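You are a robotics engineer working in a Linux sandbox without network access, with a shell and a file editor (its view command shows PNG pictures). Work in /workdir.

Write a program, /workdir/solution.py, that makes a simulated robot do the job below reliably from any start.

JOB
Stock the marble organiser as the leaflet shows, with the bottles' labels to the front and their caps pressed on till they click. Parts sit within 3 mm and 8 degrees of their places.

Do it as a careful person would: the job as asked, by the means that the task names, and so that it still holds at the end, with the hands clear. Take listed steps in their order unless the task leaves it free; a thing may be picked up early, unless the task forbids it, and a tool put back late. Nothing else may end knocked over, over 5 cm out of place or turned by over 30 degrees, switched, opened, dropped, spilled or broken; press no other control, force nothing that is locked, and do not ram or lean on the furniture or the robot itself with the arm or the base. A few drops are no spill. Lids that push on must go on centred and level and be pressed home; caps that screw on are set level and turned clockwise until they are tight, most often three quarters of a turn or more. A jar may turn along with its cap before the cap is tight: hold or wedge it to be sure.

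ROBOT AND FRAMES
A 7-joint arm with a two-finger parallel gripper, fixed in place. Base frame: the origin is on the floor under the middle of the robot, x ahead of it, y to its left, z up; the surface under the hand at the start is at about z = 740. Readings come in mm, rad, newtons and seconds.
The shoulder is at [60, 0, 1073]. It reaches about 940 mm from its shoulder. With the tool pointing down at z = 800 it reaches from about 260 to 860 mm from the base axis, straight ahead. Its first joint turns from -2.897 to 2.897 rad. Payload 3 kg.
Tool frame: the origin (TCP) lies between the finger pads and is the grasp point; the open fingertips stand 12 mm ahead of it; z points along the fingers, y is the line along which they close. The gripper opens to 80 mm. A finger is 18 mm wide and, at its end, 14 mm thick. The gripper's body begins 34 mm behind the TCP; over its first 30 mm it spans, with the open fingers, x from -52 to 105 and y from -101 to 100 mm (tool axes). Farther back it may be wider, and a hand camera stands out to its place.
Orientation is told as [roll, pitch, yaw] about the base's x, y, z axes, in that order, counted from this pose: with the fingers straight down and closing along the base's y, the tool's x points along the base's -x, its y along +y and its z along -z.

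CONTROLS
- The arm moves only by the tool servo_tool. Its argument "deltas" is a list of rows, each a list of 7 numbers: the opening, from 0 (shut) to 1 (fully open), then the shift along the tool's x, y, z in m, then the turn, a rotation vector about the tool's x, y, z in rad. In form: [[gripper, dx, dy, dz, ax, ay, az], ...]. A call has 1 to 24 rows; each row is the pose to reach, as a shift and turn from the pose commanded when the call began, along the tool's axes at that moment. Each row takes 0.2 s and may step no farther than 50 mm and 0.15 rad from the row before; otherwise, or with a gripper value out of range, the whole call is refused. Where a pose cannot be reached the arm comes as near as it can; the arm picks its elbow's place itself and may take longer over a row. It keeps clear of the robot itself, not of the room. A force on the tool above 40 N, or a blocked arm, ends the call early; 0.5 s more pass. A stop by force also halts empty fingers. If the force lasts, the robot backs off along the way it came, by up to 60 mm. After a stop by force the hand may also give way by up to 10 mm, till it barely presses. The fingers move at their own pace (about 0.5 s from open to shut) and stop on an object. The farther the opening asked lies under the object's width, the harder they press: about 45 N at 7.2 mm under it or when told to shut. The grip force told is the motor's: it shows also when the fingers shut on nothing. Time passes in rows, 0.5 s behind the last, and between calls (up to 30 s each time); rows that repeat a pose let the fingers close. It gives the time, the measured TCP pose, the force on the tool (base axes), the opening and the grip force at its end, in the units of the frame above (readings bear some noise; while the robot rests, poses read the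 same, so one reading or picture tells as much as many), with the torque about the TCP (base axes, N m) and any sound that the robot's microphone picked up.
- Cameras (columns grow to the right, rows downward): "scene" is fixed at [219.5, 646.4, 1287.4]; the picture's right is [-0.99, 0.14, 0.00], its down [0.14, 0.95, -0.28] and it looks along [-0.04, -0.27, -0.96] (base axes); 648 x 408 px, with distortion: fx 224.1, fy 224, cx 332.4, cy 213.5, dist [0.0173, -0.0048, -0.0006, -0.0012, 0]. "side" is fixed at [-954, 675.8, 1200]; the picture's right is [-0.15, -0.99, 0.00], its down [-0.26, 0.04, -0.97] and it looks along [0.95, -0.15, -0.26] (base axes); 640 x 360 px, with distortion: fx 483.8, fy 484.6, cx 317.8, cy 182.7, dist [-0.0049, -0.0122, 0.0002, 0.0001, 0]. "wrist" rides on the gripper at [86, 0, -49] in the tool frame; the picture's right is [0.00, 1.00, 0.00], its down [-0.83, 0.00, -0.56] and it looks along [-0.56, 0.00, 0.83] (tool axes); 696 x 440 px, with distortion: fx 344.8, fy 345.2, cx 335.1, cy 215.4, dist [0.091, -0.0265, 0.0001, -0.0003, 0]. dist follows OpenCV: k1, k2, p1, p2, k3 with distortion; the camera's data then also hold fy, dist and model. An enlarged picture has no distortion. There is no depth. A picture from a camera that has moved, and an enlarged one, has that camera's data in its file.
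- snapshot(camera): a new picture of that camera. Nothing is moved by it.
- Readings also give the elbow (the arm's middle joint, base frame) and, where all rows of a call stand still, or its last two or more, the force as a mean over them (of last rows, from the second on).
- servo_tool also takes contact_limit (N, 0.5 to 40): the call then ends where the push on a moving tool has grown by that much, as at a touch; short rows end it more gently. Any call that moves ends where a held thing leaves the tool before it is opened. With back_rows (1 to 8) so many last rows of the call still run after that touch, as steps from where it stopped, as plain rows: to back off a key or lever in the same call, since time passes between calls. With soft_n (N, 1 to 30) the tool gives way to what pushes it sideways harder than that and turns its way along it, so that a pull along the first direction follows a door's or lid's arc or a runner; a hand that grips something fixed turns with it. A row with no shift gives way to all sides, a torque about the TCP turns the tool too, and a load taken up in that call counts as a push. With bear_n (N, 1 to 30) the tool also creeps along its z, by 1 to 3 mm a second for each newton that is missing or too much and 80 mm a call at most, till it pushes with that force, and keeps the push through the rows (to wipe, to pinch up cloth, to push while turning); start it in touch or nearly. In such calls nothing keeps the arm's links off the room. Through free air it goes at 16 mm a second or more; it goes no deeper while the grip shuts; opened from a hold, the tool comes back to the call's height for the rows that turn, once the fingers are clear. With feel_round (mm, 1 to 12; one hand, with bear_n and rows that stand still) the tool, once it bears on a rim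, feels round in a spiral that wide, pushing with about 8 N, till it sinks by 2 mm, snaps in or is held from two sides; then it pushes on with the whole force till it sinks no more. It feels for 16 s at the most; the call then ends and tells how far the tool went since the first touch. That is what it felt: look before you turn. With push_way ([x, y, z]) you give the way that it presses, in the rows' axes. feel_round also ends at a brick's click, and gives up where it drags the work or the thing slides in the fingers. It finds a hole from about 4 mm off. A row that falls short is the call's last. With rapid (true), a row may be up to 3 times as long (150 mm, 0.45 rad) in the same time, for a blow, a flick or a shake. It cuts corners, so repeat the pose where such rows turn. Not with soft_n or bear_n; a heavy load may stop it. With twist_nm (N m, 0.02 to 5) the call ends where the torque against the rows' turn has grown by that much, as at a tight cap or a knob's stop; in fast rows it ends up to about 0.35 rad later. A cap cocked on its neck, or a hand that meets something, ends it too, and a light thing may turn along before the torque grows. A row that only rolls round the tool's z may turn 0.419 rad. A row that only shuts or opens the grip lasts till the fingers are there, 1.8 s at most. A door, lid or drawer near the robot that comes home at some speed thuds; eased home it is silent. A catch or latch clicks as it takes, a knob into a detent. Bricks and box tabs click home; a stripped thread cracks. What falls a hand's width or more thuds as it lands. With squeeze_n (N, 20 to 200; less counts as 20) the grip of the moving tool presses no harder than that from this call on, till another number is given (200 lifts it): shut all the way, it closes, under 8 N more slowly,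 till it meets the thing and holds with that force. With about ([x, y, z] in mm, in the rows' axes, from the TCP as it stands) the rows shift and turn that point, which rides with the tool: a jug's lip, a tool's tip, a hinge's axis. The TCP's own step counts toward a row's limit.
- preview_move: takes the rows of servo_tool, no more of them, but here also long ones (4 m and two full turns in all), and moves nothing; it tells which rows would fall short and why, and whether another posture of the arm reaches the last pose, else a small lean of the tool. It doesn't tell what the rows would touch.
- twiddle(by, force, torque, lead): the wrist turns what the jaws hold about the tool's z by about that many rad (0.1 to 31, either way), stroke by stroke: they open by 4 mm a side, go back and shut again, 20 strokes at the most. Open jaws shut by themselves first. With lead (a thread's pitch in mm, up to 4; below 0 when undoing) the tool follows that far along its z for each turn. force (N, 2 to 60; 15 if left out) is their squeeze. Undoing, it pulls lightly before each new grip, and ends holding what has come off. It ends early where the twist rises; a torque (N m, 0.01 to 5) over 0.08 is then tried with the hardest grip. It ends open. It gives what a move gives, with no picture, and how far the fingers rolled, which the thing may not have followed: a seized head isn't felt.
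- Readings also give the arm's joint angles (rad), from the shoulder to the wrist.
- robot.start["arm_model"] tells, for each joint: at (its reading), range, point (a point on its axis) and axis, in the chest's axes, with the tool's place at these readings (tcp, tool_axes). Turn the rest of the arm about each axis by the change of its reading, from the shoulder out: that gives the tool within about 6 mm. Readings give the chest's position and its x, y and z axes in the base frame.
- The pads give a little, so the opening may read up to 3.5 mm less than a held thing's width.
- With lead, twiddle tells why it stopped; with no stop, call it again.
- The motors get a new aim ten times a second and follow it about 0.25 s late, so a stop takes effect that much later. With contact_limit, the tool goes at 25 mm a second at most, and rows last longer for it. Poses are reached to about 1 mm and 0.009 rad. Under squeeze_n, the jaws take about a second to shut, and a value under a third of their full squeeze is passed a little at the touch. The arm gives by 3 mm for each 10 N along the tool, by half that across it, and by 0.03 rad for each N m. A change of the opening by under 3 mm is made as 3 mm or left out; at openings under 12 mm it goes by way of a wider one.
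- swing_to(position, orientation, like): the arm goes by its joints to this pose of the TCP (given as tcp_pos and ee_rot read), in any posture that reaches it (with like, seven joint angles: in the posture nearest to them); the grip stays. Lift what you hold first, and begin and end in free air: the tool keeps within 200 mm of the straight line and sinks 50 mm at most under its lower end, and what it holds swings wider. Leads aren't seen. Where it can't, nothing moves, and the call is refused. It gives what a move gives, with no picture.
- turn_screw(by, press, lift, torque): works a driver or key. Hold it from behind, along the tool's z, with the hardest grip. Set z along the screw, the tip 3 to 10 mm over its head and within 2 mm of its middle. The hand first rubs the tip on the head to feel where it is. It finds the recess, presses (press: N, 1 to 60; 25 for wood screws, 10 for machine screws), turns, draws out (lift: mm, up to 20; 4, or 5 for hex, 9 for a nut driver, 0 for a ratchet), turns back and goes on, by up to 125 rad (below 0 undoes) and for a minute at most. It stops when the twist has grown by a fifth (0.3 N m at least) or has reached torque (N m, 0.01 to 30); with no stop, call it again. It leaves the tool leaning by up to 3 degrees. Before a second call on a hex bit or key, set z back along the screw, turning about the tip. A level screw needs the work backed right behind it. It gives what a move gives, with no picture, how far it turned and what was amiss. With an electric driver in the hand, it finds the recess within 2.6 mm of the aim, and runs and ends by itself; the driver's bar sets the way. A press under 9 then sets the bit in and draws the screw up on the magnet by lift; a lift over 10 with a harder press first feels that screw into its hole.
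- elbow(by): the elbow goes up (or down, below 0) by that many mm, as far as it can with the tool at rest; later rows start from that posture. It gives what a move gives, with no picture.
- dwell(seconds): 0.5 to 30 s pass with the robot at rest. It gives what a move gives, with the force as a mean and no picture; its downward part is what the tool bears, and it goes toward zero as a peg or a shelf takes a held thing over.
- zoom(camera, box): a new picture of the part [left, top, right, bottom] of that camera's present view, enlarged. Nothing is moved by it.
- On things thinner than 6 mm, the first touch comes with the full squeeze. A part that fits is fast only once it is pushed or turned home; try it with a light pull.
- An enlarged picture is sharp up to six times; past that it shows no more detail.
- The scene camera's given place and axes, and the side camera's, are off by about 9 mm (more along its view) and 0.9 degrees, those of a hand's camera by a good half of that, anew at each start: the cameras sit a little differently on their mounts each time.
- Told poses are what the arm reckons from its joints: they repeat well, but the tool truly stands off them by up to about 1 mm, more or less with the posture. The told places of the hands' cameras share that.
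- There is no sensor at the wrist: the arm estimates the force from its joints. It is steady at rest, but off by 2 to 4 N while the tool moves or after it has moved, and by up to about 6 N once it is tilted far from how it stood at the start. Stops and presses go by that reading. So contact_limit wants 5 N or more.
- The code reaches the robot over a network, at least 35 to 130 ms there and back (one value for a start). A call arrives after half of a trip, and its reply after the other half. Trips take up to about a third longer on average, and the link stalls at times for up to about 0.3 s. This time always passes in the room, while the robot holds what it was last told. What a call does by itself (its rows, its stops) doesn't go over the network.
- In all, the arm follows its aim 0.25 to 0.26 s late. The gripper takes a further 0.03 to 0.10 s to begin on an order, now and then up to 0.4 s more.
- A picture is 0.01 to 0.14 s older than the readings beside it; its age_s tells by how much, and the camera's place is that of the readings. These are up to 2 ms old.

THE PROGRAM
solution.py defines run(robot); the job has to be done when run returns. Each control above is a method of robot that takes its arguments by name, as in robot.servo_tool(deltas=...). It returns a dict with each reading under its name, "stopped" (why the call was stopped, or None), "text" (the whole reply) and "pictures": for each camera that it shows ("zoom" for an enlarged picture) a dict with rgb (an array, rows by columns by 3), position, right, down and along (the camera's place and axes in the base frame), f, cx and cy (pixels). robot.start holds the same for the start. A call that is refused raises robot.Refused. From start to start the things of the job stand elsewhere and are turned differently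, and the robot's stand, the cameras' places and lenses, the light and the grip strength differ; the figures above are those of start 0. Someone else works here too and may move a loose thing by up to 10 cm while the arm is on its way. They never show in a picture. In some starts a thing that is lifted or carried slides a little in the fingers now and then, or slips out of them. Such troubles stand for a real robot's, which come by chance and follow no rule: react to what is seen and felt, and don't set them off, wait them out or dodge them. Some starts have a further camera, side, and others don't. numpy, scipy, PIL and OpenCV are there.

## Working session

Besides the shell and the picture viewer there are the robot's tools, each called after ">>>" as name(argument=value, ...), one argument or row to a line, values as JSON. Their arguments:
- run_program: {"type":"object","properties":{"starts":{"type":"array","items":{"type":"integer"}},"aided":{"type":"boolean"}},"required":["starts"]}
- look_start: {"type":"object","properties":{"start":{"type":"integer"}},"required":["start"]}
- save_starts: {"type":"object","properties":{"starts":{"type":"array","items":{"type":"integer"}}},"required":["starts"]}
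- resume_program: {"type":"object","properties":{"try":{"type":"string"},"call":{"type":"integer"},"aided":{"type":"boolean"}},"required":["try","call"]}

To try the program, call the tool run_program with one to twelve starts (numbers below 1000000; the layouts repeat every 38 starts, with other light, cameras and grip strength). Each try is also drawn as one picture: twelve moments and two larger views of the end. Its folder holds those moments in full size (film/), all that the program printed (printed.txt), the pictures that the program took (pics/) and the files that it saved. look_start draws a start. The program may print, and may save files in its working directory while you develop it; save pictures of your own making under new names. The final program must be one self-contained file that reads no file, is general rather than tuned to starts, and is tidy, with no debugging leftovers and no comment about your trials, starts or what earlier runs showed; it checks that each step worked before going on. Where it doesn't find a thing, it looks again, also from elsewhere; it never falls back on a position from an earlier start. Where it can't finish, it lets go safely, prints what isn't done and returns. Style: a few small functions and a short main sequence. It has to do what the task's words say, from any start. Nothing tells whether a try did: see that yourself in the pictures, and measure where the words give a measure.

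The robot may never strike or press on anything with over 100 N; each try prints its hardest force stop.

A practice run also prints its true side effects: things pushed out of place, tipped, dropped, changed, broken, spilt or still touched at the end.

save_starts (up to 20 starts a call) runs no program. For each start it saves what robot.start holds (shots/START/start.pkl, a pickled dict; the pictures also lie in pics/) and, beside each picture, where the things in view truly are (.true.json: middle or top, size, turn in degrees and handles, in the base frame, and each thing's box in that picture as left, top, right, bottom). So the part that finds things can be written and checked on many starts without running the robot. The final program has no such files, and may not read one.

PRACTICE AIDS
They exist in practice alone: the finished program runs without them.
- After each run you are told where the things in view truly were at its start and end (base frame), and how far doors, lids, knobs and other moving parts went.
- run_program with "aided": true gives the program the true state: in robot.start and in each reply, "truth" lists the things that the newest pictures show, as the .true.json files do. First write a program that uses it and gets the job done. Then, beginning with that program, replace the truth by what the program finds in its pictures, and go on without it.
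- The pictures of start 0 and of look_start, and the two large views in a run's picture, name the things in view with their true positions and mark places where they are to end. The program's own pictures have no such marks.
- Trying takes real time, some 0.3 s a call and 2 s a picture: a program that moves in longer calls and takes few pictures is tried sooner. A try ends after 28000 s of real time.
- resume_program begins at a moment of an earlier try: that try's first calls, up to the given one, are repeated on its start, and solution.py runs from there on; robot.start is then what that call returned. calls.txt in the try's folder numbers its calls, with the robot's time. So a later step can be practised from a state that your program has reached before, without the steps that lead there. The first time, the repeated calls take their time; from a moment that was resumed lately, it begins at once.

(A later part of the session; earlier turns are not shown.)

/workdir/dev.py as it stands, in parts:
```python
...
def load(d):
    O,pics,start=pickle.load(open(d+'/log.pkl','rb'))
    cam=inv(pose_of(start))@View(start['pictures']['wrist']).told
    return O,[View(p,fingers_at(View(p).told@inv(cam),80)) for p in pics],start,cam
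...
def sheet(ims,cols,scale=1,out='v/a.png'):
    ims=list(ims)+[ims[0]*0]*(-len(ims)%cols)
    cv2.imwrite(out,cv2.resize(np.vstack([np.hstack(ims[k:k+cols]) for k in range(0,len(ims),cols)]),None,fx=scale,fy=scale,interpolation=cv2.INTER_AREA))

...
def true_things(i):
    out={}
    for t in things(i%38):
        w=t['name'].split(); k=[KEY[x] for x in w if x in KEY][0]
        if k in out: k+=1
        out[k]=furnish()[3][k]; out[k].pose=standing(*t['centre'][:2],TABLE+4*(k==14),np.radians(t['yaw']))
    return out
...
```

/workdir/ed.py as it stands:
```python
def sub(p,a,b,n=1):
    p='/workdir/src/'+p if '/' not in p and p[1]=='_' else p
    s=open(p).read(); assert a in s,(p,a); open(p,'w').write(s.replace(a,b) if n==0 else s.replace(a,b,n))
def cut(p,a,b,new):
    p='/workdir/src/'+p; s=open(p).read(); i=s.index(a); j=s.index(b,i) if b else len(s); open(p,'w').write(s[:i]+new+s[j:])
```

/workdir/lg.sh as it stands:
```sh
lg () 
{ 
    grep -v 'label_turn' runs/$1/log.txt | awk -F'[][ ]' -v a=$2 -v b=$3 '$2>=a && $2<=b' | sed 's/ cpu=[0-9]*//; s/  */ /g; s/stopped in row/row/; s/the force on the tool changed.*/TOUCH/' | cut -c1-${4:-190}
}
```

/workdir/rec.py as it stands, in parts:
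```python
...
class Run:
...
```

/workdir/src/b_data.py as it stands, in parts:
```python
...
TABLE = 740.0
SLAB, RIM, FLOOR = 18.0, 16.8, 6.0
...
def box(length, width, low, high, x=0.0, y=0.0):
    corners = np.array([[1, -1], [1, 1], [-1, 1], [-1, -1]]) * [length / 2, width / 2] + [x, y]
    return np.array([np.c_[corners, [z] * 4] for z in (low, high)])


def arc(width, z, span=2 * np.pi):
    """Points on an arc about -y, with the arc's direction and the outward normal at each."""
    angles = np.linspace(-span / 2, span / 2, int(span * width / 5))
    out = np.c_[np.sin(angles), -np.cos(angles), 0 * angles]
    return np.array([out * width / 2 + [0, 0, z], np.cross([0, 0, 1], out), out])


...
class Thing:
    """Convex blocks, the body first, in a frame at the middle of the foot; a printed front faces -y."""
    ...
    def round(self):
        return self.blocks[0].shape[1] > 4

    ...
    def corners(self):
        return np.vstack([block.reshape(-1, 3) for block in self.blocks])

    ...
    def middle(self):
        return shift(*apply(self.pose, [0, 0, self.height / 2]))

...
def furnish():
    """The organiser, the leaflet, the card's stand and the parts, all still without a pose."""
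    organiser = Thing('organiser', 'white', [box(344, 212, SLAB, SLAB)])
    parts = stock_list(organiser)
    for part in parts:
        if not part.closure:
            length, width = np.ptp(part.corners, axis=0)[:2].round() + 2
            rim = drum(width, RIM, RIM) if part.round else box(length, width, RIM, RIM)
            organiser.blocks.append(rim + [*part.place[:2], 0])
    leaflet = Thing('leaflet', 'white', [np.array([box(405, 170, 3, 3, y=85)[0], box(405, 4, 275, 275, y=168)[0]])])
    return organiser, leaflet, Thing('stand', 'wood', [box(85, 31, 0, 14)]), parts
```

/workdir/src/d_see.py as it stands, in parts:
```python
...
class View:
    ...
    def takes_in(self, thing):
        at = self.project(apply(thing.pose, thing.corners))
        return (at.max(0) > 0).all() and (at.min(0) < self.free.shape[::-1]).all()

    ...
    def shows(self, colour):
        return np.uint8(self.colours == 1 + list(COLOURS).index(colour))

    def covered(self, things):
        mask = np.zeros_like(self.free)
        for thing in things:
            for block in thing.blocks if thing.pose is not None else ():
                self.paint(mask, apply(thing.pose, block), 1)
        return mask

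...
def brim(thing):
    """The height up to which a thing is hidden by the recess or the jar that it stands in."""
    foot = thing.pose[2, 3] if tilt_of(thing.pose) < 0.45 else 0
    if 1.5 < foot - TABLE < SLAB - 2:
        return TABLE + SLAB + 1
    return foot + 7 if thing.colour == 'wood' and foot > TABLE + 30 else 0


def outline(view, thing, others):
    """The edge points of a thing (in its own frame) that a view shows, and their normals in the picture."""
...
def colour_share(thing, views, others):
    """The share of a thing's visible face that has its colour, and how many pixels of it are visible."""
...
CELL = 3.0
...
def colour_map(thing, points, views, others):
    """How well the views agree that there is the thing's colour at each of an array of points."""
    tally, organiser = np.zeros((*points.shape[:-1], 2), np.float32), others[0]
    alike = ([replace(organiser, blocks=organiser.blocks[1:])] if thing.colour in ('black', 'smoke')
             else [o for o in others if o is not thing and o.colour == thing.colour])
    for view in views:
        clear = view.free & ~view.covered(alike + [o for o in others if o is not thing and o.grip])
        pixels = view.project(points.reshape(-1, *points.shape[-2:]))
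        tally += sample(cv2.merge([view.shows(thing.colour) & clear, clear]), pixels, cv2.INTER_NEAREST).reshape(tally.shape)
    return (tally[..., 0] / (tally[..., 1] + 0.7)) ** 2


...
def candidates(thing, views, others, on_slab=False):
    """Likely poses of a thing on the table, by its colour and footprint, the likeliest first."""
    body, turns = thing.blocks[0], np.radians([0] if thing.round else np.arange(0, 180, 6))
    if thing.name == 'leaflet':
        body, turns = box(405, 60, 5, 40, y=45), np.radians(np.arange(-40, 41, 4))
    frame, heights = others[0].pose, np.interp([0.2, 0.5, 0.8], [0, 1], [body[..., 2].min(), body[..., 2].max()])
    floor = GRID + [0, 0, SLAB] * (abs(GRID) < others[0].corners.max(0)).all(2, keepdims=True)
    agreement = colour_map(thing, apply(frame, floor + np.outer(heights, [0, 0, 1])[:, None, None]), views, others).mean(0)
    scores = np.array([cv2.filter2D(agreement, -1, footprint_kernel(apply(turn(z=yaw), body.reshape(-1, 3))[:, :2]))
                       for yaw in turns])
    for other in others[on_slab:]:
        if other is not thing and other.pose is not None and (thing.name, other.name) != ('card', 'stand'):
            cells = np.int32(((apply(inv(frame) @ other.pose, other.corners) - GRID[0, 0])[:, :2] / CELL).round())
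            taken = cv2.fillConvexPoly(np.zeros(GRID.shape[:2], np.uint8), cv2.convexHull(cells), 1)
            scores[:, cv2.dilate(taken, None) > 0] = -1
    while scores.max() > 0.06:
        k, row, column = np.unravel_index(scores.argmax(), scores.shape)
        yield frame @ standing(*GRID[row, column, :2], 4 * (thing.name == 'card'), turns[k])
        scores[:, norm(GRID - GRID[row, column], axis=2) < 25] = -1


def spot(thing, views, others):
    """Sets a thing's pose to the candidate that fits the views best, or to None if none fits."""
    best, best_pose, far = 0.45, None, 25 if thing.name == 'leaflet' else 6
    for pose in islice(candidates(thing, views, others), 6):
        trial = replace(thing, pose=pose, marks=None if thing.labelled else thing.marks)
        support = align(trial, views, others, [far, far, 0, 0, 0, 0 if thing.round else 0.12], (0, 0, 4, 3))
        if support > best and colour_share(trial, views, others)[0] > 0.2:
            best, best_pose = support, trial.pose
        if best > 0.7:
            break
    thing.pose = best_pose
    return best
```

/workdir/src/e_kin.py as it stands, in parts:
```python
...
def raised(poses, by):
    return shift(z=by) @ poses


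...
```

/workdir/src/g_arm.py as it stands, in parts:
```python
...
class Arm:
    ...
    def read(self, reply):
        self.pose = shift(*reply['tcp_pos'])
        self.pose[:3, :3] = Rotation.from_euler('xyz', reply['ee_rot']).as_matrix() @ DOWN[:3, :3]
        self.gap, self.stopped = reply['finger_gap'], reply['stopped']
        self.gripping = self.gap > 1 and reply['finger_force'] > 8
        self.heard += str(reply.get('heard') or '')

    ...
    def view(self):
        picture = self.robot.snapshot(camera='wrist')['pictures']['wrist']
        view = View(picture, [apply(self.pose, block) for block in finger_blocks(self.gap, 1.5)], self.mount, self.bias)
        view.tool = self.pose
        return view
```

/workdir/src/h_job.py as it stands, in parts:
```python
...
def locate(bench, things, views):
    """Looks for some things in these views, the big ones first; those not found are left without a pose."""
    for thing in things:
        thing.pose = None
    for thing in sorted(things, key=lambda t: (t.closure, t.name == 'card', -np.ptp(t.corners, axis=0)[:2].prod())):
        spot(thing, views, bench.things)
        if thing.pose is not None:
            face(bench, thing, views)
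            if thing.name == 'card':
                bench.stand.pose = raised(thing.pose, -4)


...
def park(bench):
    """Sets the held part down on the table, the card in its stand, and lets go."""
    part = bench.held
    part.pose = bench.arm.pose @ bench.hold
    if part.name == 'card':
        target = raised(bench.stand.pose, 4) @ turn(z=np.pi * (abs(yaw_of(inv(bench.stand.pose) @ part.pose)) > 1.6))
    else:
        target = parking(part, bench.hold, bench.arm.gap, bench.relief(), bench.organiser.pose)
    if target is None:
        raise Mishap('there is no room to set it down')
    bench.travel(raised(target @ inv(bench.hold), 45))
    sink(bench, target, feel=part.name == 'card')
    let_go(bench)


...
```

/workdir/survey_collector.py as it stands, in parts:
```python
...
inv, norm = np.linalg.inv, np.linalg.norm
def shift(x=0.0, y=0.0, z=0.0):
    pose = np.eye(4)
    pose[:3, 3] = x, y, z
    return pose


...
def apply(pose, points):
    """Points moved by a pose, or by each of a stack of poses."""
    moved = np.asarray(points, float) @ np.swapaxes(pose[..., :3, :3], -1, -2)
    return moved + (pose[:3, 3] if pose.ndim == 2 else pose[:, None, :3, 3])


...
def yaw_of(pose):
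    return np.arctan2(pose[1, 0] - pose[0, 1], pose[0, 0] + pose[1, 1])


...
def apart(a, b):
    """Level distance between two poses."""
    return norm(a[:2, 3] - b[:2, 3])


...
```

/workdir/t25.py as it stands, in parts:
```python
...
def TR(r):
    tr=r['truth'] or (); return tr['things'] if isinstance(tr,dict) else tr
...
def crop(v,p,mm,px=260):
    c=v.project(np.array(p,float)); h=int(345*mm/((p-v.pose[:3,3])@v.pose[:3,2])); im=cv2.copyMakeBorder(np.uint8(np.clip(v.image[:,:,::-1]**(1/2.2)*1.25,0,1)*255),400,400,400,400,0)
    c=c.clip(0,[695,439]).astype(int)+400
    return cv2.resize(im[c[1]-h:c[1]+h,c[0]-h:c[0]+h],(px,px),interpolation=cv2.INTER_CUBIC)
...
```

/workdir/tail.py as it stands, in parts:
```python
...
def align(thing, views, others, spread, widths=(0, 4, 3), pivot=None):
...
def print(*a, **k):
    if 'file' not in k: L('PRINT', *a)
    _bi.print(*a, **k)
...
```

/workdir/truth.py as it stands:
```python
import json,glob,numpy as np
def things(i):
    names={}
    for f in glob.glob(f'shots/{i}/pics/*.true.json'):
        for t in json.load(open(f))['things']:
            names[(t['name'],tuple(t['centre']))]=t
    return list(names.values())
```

View /workdir/v/a.png

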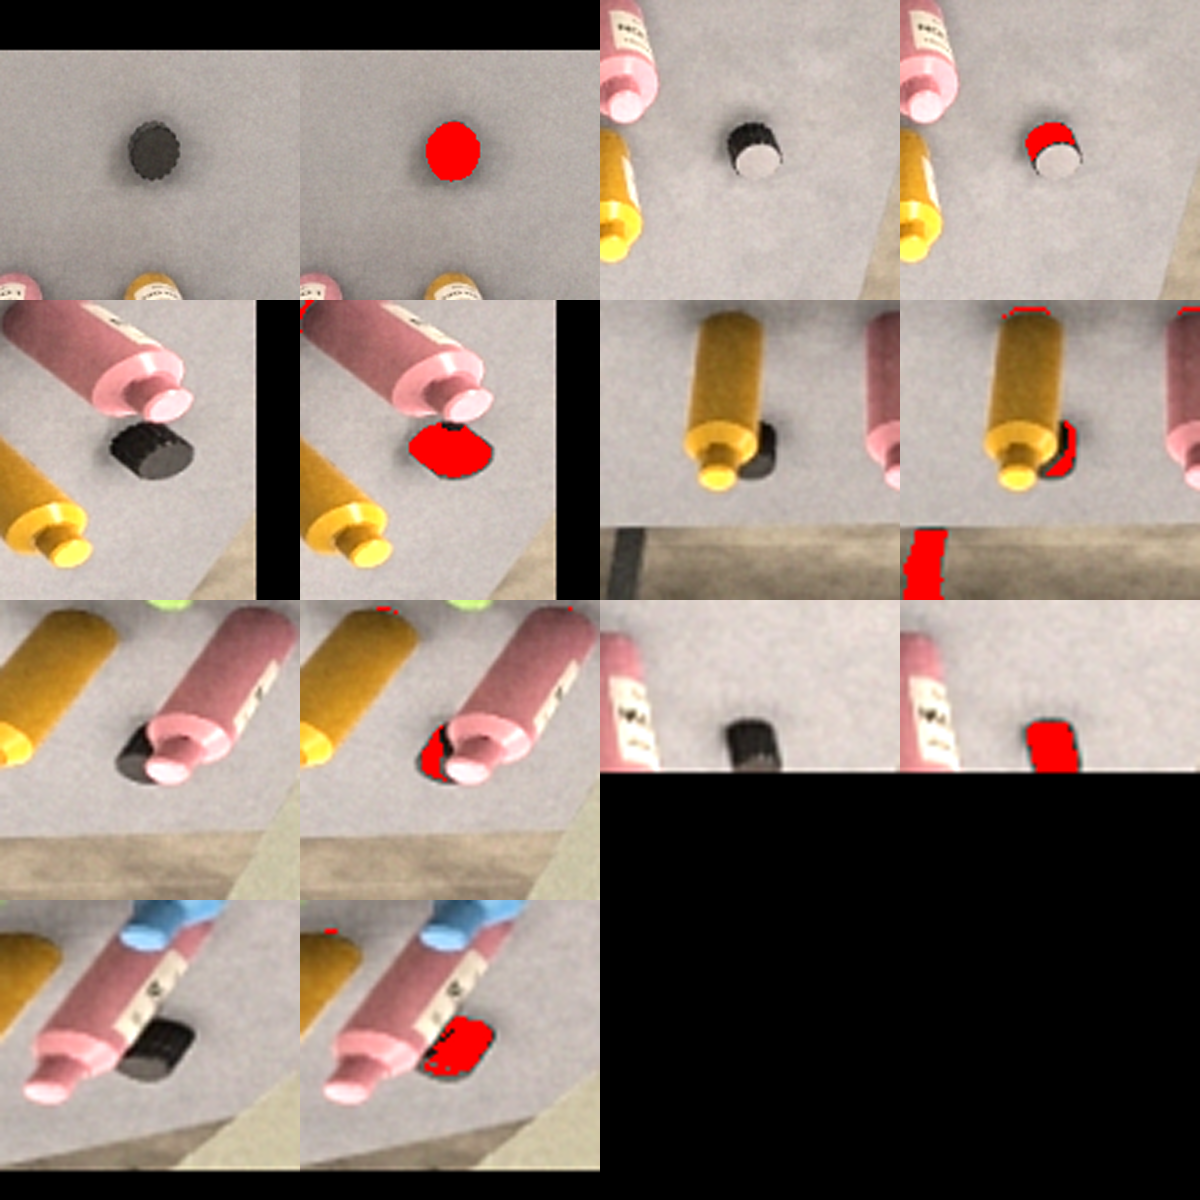

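```bash
cd /workdir && ls runs | tr '\n' ' '; echo; cat t6.py | head -40
```

```text
003_start5 004_start5 005_start5 006_start5 007_start5 008_start5 009_start5 010_start5 011_start11 011_start30 012_start1 013_start0 013_start11 013_start15 013_start17 013_start22 013_start26 013_start35 013_start4 015_start0 016_start1 016_start2 016_start3 016_start6 017_start0 017_start10 017_start13 017_start14 017_start15 017_start7 017_start8 017_start9 018_start11 018_start12 018_start13 018_start16 018_start17 018_start18 018_start19 018_start24 018_start26 018_start29 018_start30 018_start35 019_start1 019_start2 019_start20 019_start21 019_start4 019_start5 020_start11 020_start12 020_start16 020_start18 020_start24 020_start30 021_start1 021_start2 
exec(open('dev.py').read().replace("'abcde'","'abcdef'"))
OO=pickle.load(open('org2.pkl','rb'))
def describe(p):
    if p is None: return 'NONE'
    g=p.hold@DOWN; yaw=yaw_of(g); pitch=rotvec(turn(z=-yaw)@g)[1]; roll=2*rotvec(p.grasp@inv(p.hold))[0]
    return '%s p%d r%d s%d h%d'%('STAGE' if p.target is None else 'dir',np.degrees(pitch).round(),np.degrees(roll).round(),norm(g[:2,3]),g[2,3])
for i in map(int,sys.argv[1:] or range(38)):
    org,leaf,stand,parts=furnish(); known=[org,leaf,stand]+parts; t0=time.time()
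    x,y,a=OO[i]; org.pose=standing(x,y,740,a); T=true_things(i)
    for k,t in T.items(): parts[k].pose=t.pose
    stand.pose=raised(parts[14].pose,-4)
    for f in glob.glob(f'runs/013_start{i}/found.pkl'):
        for t,(n,p) in zip(known,pickle.load(open(f,'rb'))): t.pose=p
    out=[]
    for k,part in enumerate(parts):
        for it in range(3*(part.pose is not None)):
            rel=Relief([t for t in known if t is not part]); p=choose(part,rel); s=describe(p)
            if p is None: out.append(part.name+' NONE'); break
            tgt=parking(part,inv(p.hold),rel,org.pose) if p.target is None else part.host.pose@p.target
            J=posture(np.array([raised(part.pose@p.grasp,100),raised(tgt@p.hold,100)])); tilt=np.degrees(tilt_of(link_poses(np.linspace(*J,30))[-1]@inv(p.hold)).max())
            if not s.startswith('dir') or tilt>20: out.append('%s(r%d): %s T%d'%(part.name.split()[0],norm(part.pose[:2,3]-[60,0]),s,tilt))
            part.pose=tgt
            if p.target is not None: break
        part.pose=part.goal
    if out: print(i,'; '.join(out),flush=True)
```

```bash
cd /workdir && cat > t36.py <<'E'
from t25 import *
import dev
exec(''.join(open(f).read() for f in sorted(glob.glob('src/*.py')) if f[4] in 'fgh'),dev.__dict__)
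half=int(sys.argv[1]); C=dev.candidates; cnt={}
def cand(t,*a,**k):
    for n,p in enumerate(C(t,*a,**k)): cnt[t]=n; yield p
dev.candidates=cand
S=dev.spot; sup={}
def sp(t,*a): sup[t]=S(t,*a)
dev.spot=sp
class B: pass
ds=[d for p in sys.argv[2:] for d in sorted(glob.glob('runs/'+p))]
for d in ds[half::2]:
    R=Run(d); V=[R.view(r,True) for r in R.rec[:12]]; b=B(); b.organiser,b.leaflet,b.stand,b.parts=furnish(); b.things=[b.organiser,b.leaflet,b.stand,*b.parts]; b.organiser.pose=R.org
    t0=time.time(); dev.locate(b,[b.leaflet,*b.parts],V); T=true_things(R.start)
    out=[f'{t.name}:MISSING' if t.pose is None else f'{t.name}:r{cnt[t]} s{sup[t]:.2f}' for t in [b.leaflet,*b.parts] if t.pose is None or (cnt[t]>0 and sup[t]>.7) or sup[t]<.56]
    out+=[f'{t.name}:OFF' for k,t in T.items() if not any(p.name==t.name and p.pose is not None and apart(p.pose,t.pose)<3 for p in b.parts)]
    print(d[5:],f'{time.time()-t0:.0f}s',*out,flush=True)
E
cat > r36.sh <<'E'
(python3 t36.py 0 "$@" > v/o1.txt 2>&1 & python3 t36.py 1 "$@" > v/o2.txt 2>&1; wait); cat v/o1.txt v/o2.txt | cut -c1-250
E
bash r36.sh '018_*' '019_*' '020_*' '021_*'
```

```text
018_start11 21s cap:r2 s0.85 cap:r2 s0.88 cap:r3 s0.90 glass:r1 s0.70
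018_start13 16s
018_start17 17s cap:r1 s0.87 glass:r1 s0.73 glass:r5 s0.70
018_start19 20s cap:MISSING cap:MISSING
018_start26 19s glass:r1 s0.74
018_start30 19s leaflet:r2 s0.70 cap:r1 s0.92 cap:r3 s0.87 cap:r3 s0.84
019_start1 22s
019_start20 20s glass:r1 s0.74
019_start4 19s cap:r1 s0.80 cap:r1 s0.88
020_start11 20s cap:r2 s0.82 cap:r2 s0.86 cap:r3 s0.90
020_start16 19s glass:r1 s0.70
020_start24 19s cap:r1 s0.81 cap:r3 s0.78 cap:r4 s0.80
021_start1 20s
018_start12 20s glass:r1 s0.70 card:r3 s0.77 card:OFF
018_start16 17s glass:r1 s0.70
018_start18 18s
018_start24 20s cap:r1 s0.84 cap:r3 s0.80 cap:r4 s0.82
018_start29 22s cap:r1 s0.88
018_start35 21s cap:r3 s0.90 glass:r1 s0.74
019_start2 22s cap:r2 s0.92 cap:MISSING
019_start21 21s cap:r3 s0.86
019_start5 21s cap:r1 s0.91 cap:MISSING cap:MISSING dental kit:MISSING dental kit:OFF cap:OFF
020_start12 16s card:r1 s0.72 card:OFF
020_start18 20s
020_start30 18s cap:r1 s0.92 cap:r1 s0.87 cap:r5 s0.85
021_start2 16s cap:r3 s0.91 cap:r5 s0.87
```

```bash
cd /workdir && python3 - <<'E'
from ed import *
sub('src/d_see.py','''        clear = view.free & ~view.covered(alike + [o for o in others if o is not thing and o.grip])
''','''        clear = view.free & ~cv2.dilate(view.covered(alike + [o for o in others if o is not thing and o.grip]), np.ones((5, 5)))
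''')
sub('src/d_see.py','''            scores[:, cv2.dilate(taken, None) > 0] = -1
''','''            scores[:, cv2.distanceTransform(1 - taken, cv2.DIST_L2, 3) * CELL < np.ptp(body, axis=(0, 1))[:2].min() / 2] = -1
''')
sub('src/d_see.py','islice(candidates(thing, views, others), 6)','islice(candidates(thing, views, others), 12)')
E
bash r36.sh '018_*' '019_*' '020_*' '021_*'; grep -a 'spot -> card' runs/020_start12/log.txt | head -3; python3 -c "
from truth import things
print([t for t in things(12) if 'card' in t['name']])"
```

```text
018_start11 19s cap:r2 s0.85 cap:r2 s0.88 cap:r3 s0.90 glass:r1 s0.70
018_start13 22s
018_start17 20s glass:r1 s0.73 glass:r5 s0.70
018_start19 21s cap:r4 s0.88 cap:r4 s0.83
018_start26 20s glass:r1 s0.74
018_start30 19s leaflet:r2 s0.70 cap:r1 s0.92 cap:r1 s0.87 cap:r2 s0.84
019_start1 24s
019_start20 20s glass:r1 s0.74
019_start4 22s cap:r1 s0.80 cap:r1 s0.88 card:OFF
020_start11 26s cap:r1 s0.82 cap:r2 s0.86 cap:r3 s0.90
020_start16 22s glass:r1 s0.70
020_start24 21s
021_start1 24s
018_start12 18s glass:r1 s0.70 card:OFF
018_start16 19s glass:r1 s0.70
018_start18 23s
018_start24 19s
018_start29 24s
018_start35 20s cap:r3 s0.90 glass:r1 s0.74
019_start2 20s cap:r2 s0.83
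019_start21 23s
019_start5 24s cap:r1 s0.91 cap:r5 s0.88 cap:r5 s0.90 dental kit:r11 s0.48 dental kit:OFF
020_start12 22s glass:r10 s0.71
020_start18 24s
020_start30 22s cap:r1 s0.87 cap:r1 s0.92 cap:r2 s0.85
021_start2 18s
[26 t=51 cpu=15]   spot -> card 0.71 [560.2 818.9 744. ] rv[ 0.   0.  33.2]
[156 t=288 cpu=35]   spot -> card 0.45 None
[182 t=344 cpu=43]   spot -> card 0.45 None
[{'name': 'welcome card', 'centre': [774.0, 32.0, 772.0], 'size': [64.0, 3.0, 56.0], 'yaw': 45.0, 'tilt': 0, 'foot_top_z': [744.0, 800.0], 'box': [116, 206, 143, 227]}]
```

```bash
cd /workdir && cat > t37.py <<'E'
from t25 import *
ims=[]
for d,k,extra in (('018_start12',14,[560,819,772]),('019_start4',14,None),('019_start5',10,None)):
    R=Run('runs/'+d); V=[R.view(r,True) for r in R.rec[:12]]; T=R.things(R.rec[13]); t=T[k+3]; true=true_things(R.start)[k]; t.pose=None; T[2].pose=None
    for n,p in enumerate(islice(candidates(t,V,T),6)):
        tr=replace(t,pose=p); s=align(tr,V,T,[6,6,0,0,0,.12],(0,0,4,3)); print(d,p[:3,3],tr.pose[:3,3],f'{s:.2f}',colour_share(tr,V,T))
    tr=replace(t,pose=true.pose); s=align(tr,V,T,[2,2,0,0,0,.03],(4,3)); print('TRUE',tr.pose[:3,3],s,colour_share(tr,V,T))
    W=sorted([v for v in V if v.takes_in(true)],key=lambda v:-v.covered([true]).sum())[:3]
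    for v in W:
        ims.append(crop(v,true.middle[:3,3],100,230)); v.image[v.shows(t.colour)>0]=1,0,0; ims.append(crop(v,true.middle[:3,3],100,230))
    if extra:
        V=[R.view(r,True) for r in R.rec[:12]]; true.pose=shift(*extra)
        for v in sorted([v for v in V if v.takes_in(true)],key=lambda v:-v.covered([true]).sum())[:3]:
            ims.append(crop(v,extra,100,230)); v.image[v.shows(t.colour)>0]=1,0,0; ims.append(crop(v,extra,100,230))
        ims+=[ims[0]*0]*(-len(ims)%6)
sheet(ims,6)
E
python3 t37.py
```

```text
018_start12 [515.19 794.8  744.  ] [524.24 788.33 744.  ] 0.58 (np.float64(0.809375), np.int64(959))
018_start12 [544.89 816.01 744.  ] [532.78 813.62 744.  ] 0.48 (np.float64(0.7053030303030303), np.int64(1319))
018_start12 [572.47 835.1  744.  ] [584.94 835.83 744.  ] 0.78 (np.float64(0.9707903780068728), np.int64(581))
018_start12 [493.97 777.83 744.  ] [492.1  781.15 744.  ] 0.37 (np.float64(0.5296584781306172), np.int64(3337))
018_start12 [778.17  31.1  744.  ] [774.44  32.02 744.  ] 0.63 (np.float64(0.7411127052446995), np.int64(6272))
018_start12 [ -2.44 519.08 744.  ] [ 10.89 505.09 744.  ] 0.22 (np.float64(0.8338332333533294), np.int64(3333))
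TRUE [774.44  32.02 744.  ] 0.6329113924050633 (np.float64(0.7411127052446995), np.int64(6272))
019_start4 [790.8  453.65 744.  ] [799.91 464.85 744.  ] 0.33 (np.float64(0.9621212121212122), np.int64(3563))
019_start4 [807.76 474.87 744.  ] [804.78 471.74 744.  ] 0.34 (np.float64(0.9989557953358859), np.int64(2872))
019_start4 [706.15  97.21 744.  ] [703.01 102.2  744.  ] 0.64 (np.float64(0.7281486579490709), np.int64(7264))
019_start4 [824.72 496.09 744.  ] [812.45 483.88 744.  ] 0.37 (np.float64(0.9994453688297282), np.int64(1802))
019_start4 [296.67 217.89 744.  ] [287.67 217.42 744.  ] 0.09 (np.float64(0.8044692737430168), np.int64(5727))
019_start4 [769.6  436.66 744.  ] [758.27 432.48 744.  ] 0.23 (np.float64(0.4562124825261081), np.int64(12160))
TRUE [703.01 102.21 744.  ] 0.6361256544502618 (np.float64(0.7259503224921092), np.int64(7286))
019_start5 [257.86 702.58 740.  ] [261.05 709.11 740.  ] 0.40 (np.float64(0.5973174591213926), np.int64(26541))
019_start5 [279.08 685.62 740.  ] [284.85 692.94 740.  ] 0.32 (np.float64(0.5206070732386522), np.int64(28727))
019_start5 [234.52 717.42 740.  ] [251.9 715.3 740. ] 0.34 (np.float64(0.5900746733042938), np.int64(25711))
019_start5 [416.95 730.22 740.  ] [402.78 739.69 740.  ] 0.25 (np.float64(0.398214495477505), np.int64(17025))
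019_start5 [300.3  668.65 740.  ] [296.39 661.46 740.  ] 0.42 (np.float64(0.4752124172074664), np.int64(29893))
019_start5 [419.06 757.8  740.  ] [406.75 747.84 740.  ] 0.17 (np.float64(0.4936238789237668), np.int64(14271))
TRUE [249.79 693.09 740.  ] 0.7978521794061908 (np.float64(0.7123480581085088), np.int64(26983))/workdir/t37.py:8: RuntimeWarning: overflow encountered in scalar negative
  W=sorted([v for v in V if v.takes_in(true)],key=lambda v:-v.covered([true]).sum())[:3]
/workdir/t37.py:13: RuntimeWarning: overflow encountered in scalar negative
  for v in sorted([v for v in V if v.takes_in(true)],key=lambda v:-v.covered([true]).sum())[:3]:
```

View /workdir/v/a.png

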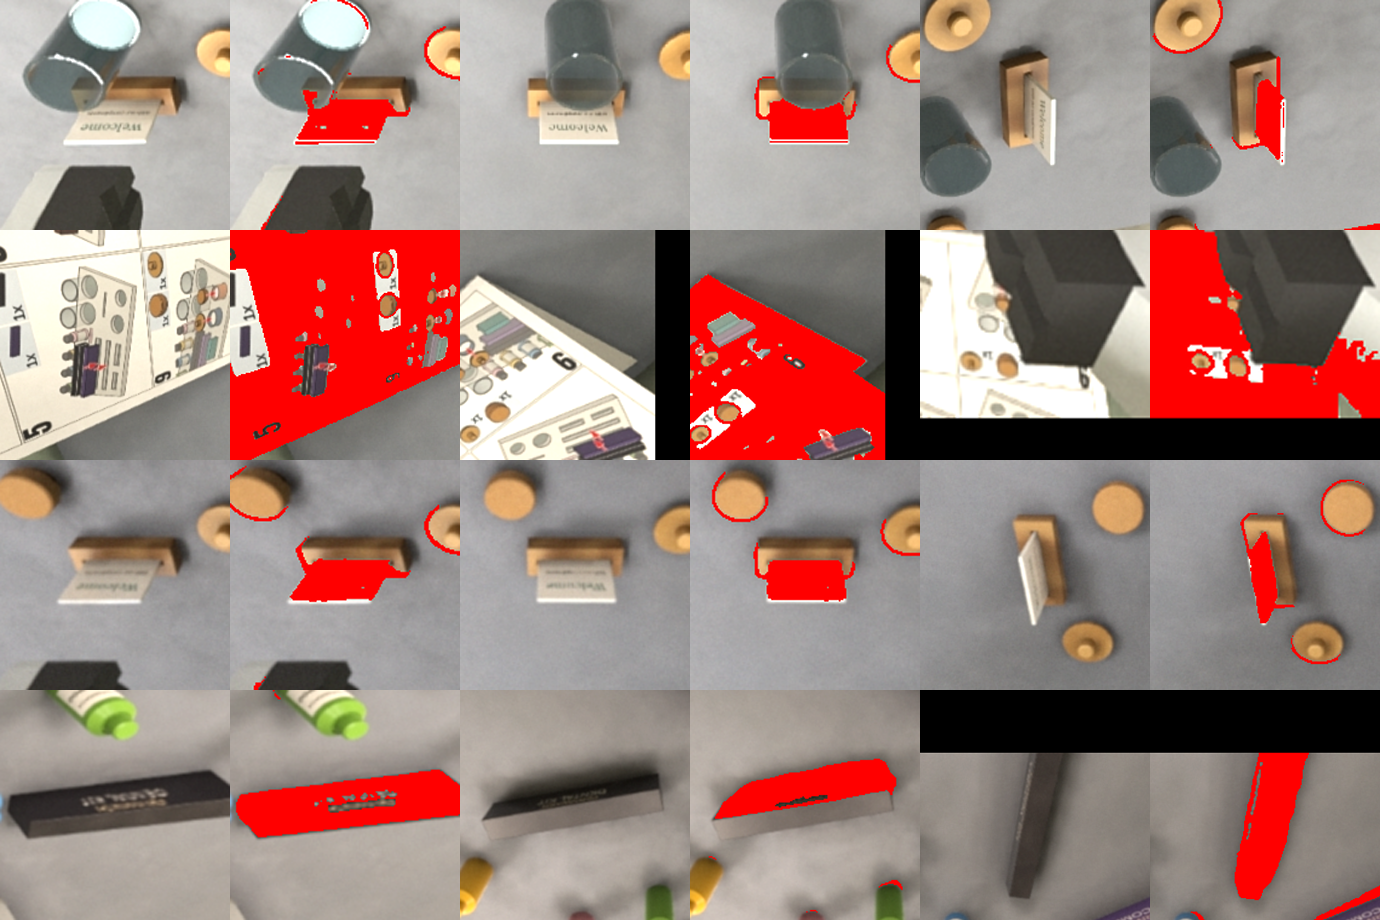

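```bash
cd /workdir && grep -n "'black': (" src_bak1/b_data.py | cut -c1-200; python3 - <<'E'
from ed import *
cut('d_see.py','def spot(',None,'''def spot(thing, views, others):
    """Sets a thing's pose to the candidate that fits the views best, or to None if none fits."""
    best, best_pose, far = 0, None, min(25, 5 + np.ptp(thing.corners[:, 0]) / 15)
    blocks = thing.blocks + [STAND - [0, 0, SLOT]] * (thing.name == 'card')
    for pose in islice(candidates(thing, views, others), 12):
        trial = replace(thing, pose=pose, blocks=blocks, marks=None if thing.labelled else thing.marks)
        share = align(trial, views, others, [far, far, 0, 0, 0, 0 if thing.round else 0.15], (0, 0, 4, 3))
        weight = (share - 0.45) * sum(len(outline(view, trial, others)[0]) for view in views)
        if weight > best and colour_share(trial, views, others)[0] > 0.2:
            best, best_pose = weight, trial.pose
        if best > 60:
            break
    thing.pose = best_pose
    return best
''')
sub('d_see.py',"4 * (thing.name == 'card'), turns[k])","SLOT * (thing.name == 'card'), turns[k])")
sub('d_see.py',"if 1.5 < foot - TABLE < SLAB - 2:","if 1.5 < foot - TABLE < SLAB - 2 and thing.lowest > TABLE + 1.5:")
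sub('b_data.py','''def arc(width''','''STAND, SLOT = box(85, 31, 0, 14), 4.0    # the card's stand, and how high its slot keeps the card


def arc(width''')
sub('b_data.py',"Thing('stand', 'wood', [box(85, 31, 0, 14)])","Thing('stand', 'wood', [STAND])")
sub('h_job.py',"raised(thing.pose, -4)","raised(thing.pose, -SLOT)")
sub('h_job.py',"raised(bench.stand.pose, 4)","raised(bench.stand.pose, SLOT)")
sub('t36.py',"(cnt[t]>0 and sup[t]>.7) or sup[t]<.56]","(cnt[t]>1 and sup[t]>60) or sup[t]<60]")
sub('t36.py',"s{sup[t]:.2f}","s{sup[t]:.0f}")
E
bash r36.sh '018_*' '019_*' '020_*' '021_*'
```

```text
14:    'teal': (160, 192, 0.19, 9, -9, 9), 'black': (0, 360, 0, 0.12, -9, -0.45),
018_start11 16s cap:r2 s146 cap:r2 s91 cap:r3 s168
018_start13 14s
018_start17 14s
018_start19 18s cap:r4 s132 cap:r4 s99
018_start26 14s
018_start30 16s cap:r2 s156
019_start1 16s
019_start20 15s
019_start4 16s
020_start11 16s cap:r2 s85 cap:r3 s169
020_start16 14s
020_start24 15s card:r2 s335
021_start1 14s
018_start12 16s card:r4 s165
018_start16 15s
018_start18 15s
018_start24 15s card:r2 s328
018_start29 15s
018_start35 15s cap:r3 s144
019_start2 16s cap:r2 s112
019_start21 15s
019_start5 15s
020_start12 16s card:r3 s175
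020_start18 14s
020_start30 15s cap:r2 s159
021_start2 14s card:r2 s258
```

```bash
cd /workdir && . ./lg.sh; lg 021_start1 1863 1866 170; lg 021_start2 1638 1641 170;  lg 021_start2 2172 2176 170; lg 021_start2 2568 2571 170; lg 021_start1 2272 2286 200
```

```text
[1863 t=4177] servo 1 {'squeeze_n': 20} [ 52.9 753.2 909.4] [ 0.2 0. -89.9] F [ 1.8 -0.2 -1.2] gap 70.1 0.0 
[1864 t=4183] swing 0 [ 52.6 717.8 884.5] [ -0.5 -36. 84. ] F [-0.5 2.3 -1.4] gap 70.1 0.1 
[1865 t=4184] servo 2 [ 52.5 718. 856.1] [ -0.6 -36. 84.1] F [ 0.8 1.6 -1.3] gap 70.1 0.0 
[1866 t=4184] snapshot wrist
[1866 t=4184] align#149 glass n=1 s=0.37 d=[1. 2.6 0.3] rv[0. 0. 2.5] -> [ 53.5 720.4 817.8] rv[-148.3 102.1 -0.3]
[1866 t=4184] PRINT glass: things have moved
[1866 t=4184] RECOVER glass
[1638 t=4187] servo 1 {'squeeze_n': 20} [ 664.7 -372.7 878.3] [ 0.1 0. -135.1] F [ 2.9 1. -0.6] gap 70.0 0.0 
[1639 t=4191] swing 0 [ 669.5 -176.5 860.3] [ -0.1 -30.2 4.8] F [ 0.8 0.7 -2.1] gap 70.0 0.1 
[1640 t=4192] servo 1 [ 669.5 -176.2 856.5] [ 0. -30.2 4.7] F [ 1.1 0.5 -2.2] gap 70.0 0.1 
[1641 t=4192] snapshot wrist
[1641 t=4192] align#101 glass n=1 s=0.37 d=[ 3.1 0.4 -0.1] rv[-0. -0. 0.9] -> [ 672.4 -175.3 817.5] rv[-61.6 169. -0.1]
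[1641 t=4192] PRINT glass: things have moved
[1641 t=4192] RECOVER glass
[2172 t=5486] servo 1 {'squeeze_n': 20} [ 665.1 -373.2 878.8] [ -0.2 0. -134.9] F [ 0.3 2.1 -1.2] gap 28.9 0.2 
[2173 t=5488] servo 6 [ 664.2 -372.9 984.9] [ -0.2 0. -134.9] F [ 0.8 0.9 -1.4] gap 28.9 0.0 
[2174 t=5492] swing 0 [526.7 290.7 984.9] [ 0.2 60.4 170.2] F [-0.1 2.9 -2.3] gap 28.9 0.1 
[2175 t=5494] servo 6 [527. 291.3 874.4] [ 0. 60.4 169.9] F [ 1.4 0.7 -2.5] gap 28.9 0.1 
[2176 t=5494] snapshot wrist
[2176 t=5494] align#128 comb n=1 s=0.05 d=[-0.6 3.8 -0.2] rv[-0. -0. 4.4] -> [554.8 291.6 815.1] rv[-124.5 6.2 124.3]
[2176 t=5494] PRINT comb: things have moved
[2176 t=5494] RECOVER comb
[2568 t=6471] snapshot wrist
[2568 t=6471] SITS shower cap
[2568 t=6471] align#144 shower cap n=2 s=0.90 d=[-0.9 -0.2 0.3] rv[-0.4 -0.1 0.1] -> [410.1 70.8 746.3] rv[-0.2 -0.4 90. ]
[2568 t=6471] sits -> True
[2568 t=6471] in_place -> True
[2568 t=6471] STOCK sewing kit
[2568 t=6471] choose -> staged=False grasp [ 0. 0. 34.] rpy[ 0. 0. 180.] open 34 target [-38. -70. 6.] rv[ 0. 0. 180.]
[2568 t=6471] TAKE sewing kit
[2569 t=6473] servo 1 {'squeeze_n': 20} [394.7 59.8 881.6] [ 0.2 -0.1 34.9] F [ 2.6 2.2 -1.7] gap 33.7 0.1 
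[2570 t=6476] swing 0 [ 399.6 -328.2 834.2] [ 0.2 0.2 -115.1] F [ 1.6 1.9 -1.7] gap 33.7 0.0 
[2571 t=6476] snapshot wrist
[2571 t=6476] align#145 sewing kit n=1 s=0.72 d=[-0.3 0.3 -0. ] rv[ 0. 0. -0.3] -> [ 399.3 -326.9 740. ] rv[ 0. 0. 64.7]
[2571 t=6476] strays -> ['bath salts jar']
[2571 t=6476] PRINT sewing kit: things have moved
[2571 t=6476] RECOVER sewing kit
[2272 t=5064] servo 1 {'squeeze_n': 20} [369. 388.4 875.8] [ 0.1 -0.2 79.9] F [ 0.3 0.9 -2.7] gap 33.8 0.0 
[2273 t=5068] swing 0 [782.1 336.4 840.4] [ 0.1 0.1 65.9] F [ 0.2 -0.4 -2. ] gap 33.8 0.1 
[2274 t=5068] snapshot wrist
[2274 t=5068] align#182 shower cap n=1 s=0.91 d=[ 0. -0. 0.] rv[ 0. 0. -0.3] -> [785.9 344.5 740. ] rv[ 0. 0. 65.5]
[2275 t=5071] servo 12 {'contact_limit': 7} [781.6 336.4 780.1] [ 0.1 0.1 65.4] F [ 0.6 -0.4 -1.7] gap 33.8 0.0 
[2276 t=5071] snapshot wrist
[2276 t=5071] align#183 shower cap n=2 s=0.94 d=[-0. -0. 0.] rv[ 0. 0. -0.] -> [785.8 344.5 740.1] rv[ 0. 0. 65.5]
[2277 t=5073] servo 1 {'squeeze_n': 20} [781.6 336.2 780. ] [ 0.1 0.1 65.4] F [ 0.8 -0.2 -2.1] gap 17.8 18.9 
[2278 t=5074] servo 5 [781.8 336.2 839.8] [ 0.1 0.1 65.4] F [ 0.5 0.2 -2.7] gap 17.8 18.4 
[2279 t=5076] servo 3 [781.5 335.7 885. ] [ 0.1 0.1 65.4] F [ 1.6 -0.2 -3.2] gap 17.8 19.2 
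[2280 t=5079] servo 11 [582.9 432. 884. ] [ 26.1 22.4 102.1] F [ 1.8 -2.6 -1. ] gap 17.8 18.7 
[2281 t=5079] REFUSED swing_to it found no way there; nothing moved
[2282 t=5080] swing 0 [582.7 432.4 884.1] [ 26.1 22.4 102.1] F [ 1.6 -2.2 -1.2] gap 17.8 19.3 
[2283 t=5080] REFUSED swing_to it found no way there; nothing moved
[2284 t=5081] swing 0 [582.7 432.4 884.1] [ 26.1 22.4 102.1] F [ 1.6 -2.2 -1.3] gap 17.8 18.6 
[2285 t=5081] REFUSED swing_to it found no way there; nothing moved
[2285 t=5081] PRINT shower cap: it found no way there; nothing moved
[2285 t=5081] RECOVER shower cap
[2285 t=5081] PARK
[2285 t=5081] parking -> [720.9 261.5 739.7] rv[ 0. 0. 80.] tilt 0 tool tilt 0
[2286 t=5085] servo 13 [718.7 252.7 824.8] [ 0.2 0.1 80. ] F [ 1.4 -0.3 -3.5] gap 17.8 18.7 
[2286 t=5085] SINK
```

```bash
cd /workdir && python3 - <<'E'
from t25 import *
ims=[]
for d in ('019_start4','018_start12','018_start13'):
    R=Run('runs/'+d); V=[R.view(r,True) for r in R.rec[:16]]; t=true_things(R.start)[14]
    print(d,np.degrees(yaw_of(t.pose)),np.degrees(yaw_of(R.org)))
    for side in (-1,1):
        W=sorted([v for v in V if v.takes_in(t) and side*apply(inv(t.pose),v.pose[:3,3])[1]>0],key=lambda v:-int(v.covered([t]).sum()))[:2]
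        for v in W:
            im=crop(v,t.middle[:3,3],50,330); cv2.putText(im,f"{d} side {side}",(3,16),0,.55,(0,0,255),2); ims.append(im)
sheet(ims,4)
E
python3 -c "
from truth import things
import pickle,numpy as np
OO=pickle.load(open('/workdir/org2.pkl','rb'))
print([(int([t for t in things(i) if 'card' in t['name']][0]['yaw']-np.degrees(OO[i][2])+.5)%360) for i in range(38)])"
```

```text
019_start4 45.0 -44.97181913107076
018_start12 45.0 -44.99487707947288
018_start13 45.0 -45.0401517426305
[90, 90, 90, 90, 90, 90, 90, 90, 90, 90, 90, 90, 90, 90, 90, 90, 90, 90, 90, 90, 90, 90, 90, 90, 90, 90, 90, 90, 90, 90, 90, 90, 93, 90, 90, 90, 90, 90]
```

View /workdir/v/a.png

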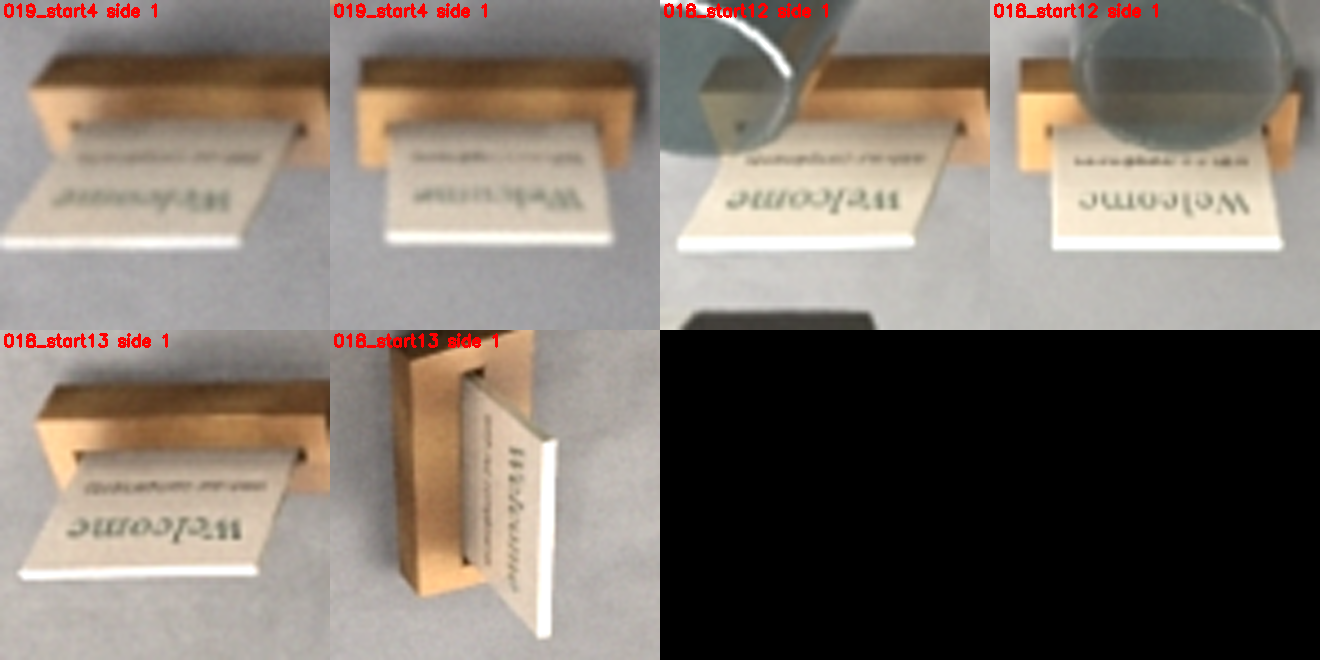

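```bash
cd /workdir && python3 - <<'E'
from t25 import *
ims=[]
for d in ('020_start16','020_start18','020_start24','020_start30'):
    R=Run('runs/'+d); t=R.things(R.rec[-1])[17]
    for r in R.rec[-3:]:
        v=R.view(r); im=crop(v,t.middle[:3,3],80,330); cv2.putText(im,f"{d}",(3,16),0,.55,(0,0,255),2); ims.append(im)
        print(d,[(x['yaw'],x['centre']) for x in TR(r) if 'card' in x['name']],np.degrees(yaw_of(R.org)).round())
sheet(ims,4)
E
```

```text
020_start16 [(-45.0, [517.0, 238.0, 774.0])] -45.0
020_start16 [(-45.0, [517.0, 238.0, 774.0])] -45.0
020_start16 [(-45.0, [517.0, 238.0, 774.0])] -45.0
020_start18 [(-45.0, [446.0, 306.0, 774.0])] -45.0
020_start18 [(-45.0, [446.0, 306.0, 774.0])] -45.0
020_start18 [(-45.0, [446.0, 306.0, 774.0])] -45.0
020_start24 [(-90.0, [484.0, -99.0, 774.0])] -90.0
020_start24 [(-90.0, [484.0, -99.0, 774.0])] -90.0
020_start24 [(-90.0, [484.0, -99.0, 774.0])] -90.0
020_start30 [(-45.0, [518.0, 379.0, 774.0])] -45.0
020_start30 [(-45.0, [518.0, 379.0, 774.0])] -45.0
020_start30 [(-45.0, [518.0, 379.0, 774.0])] -45.0
```

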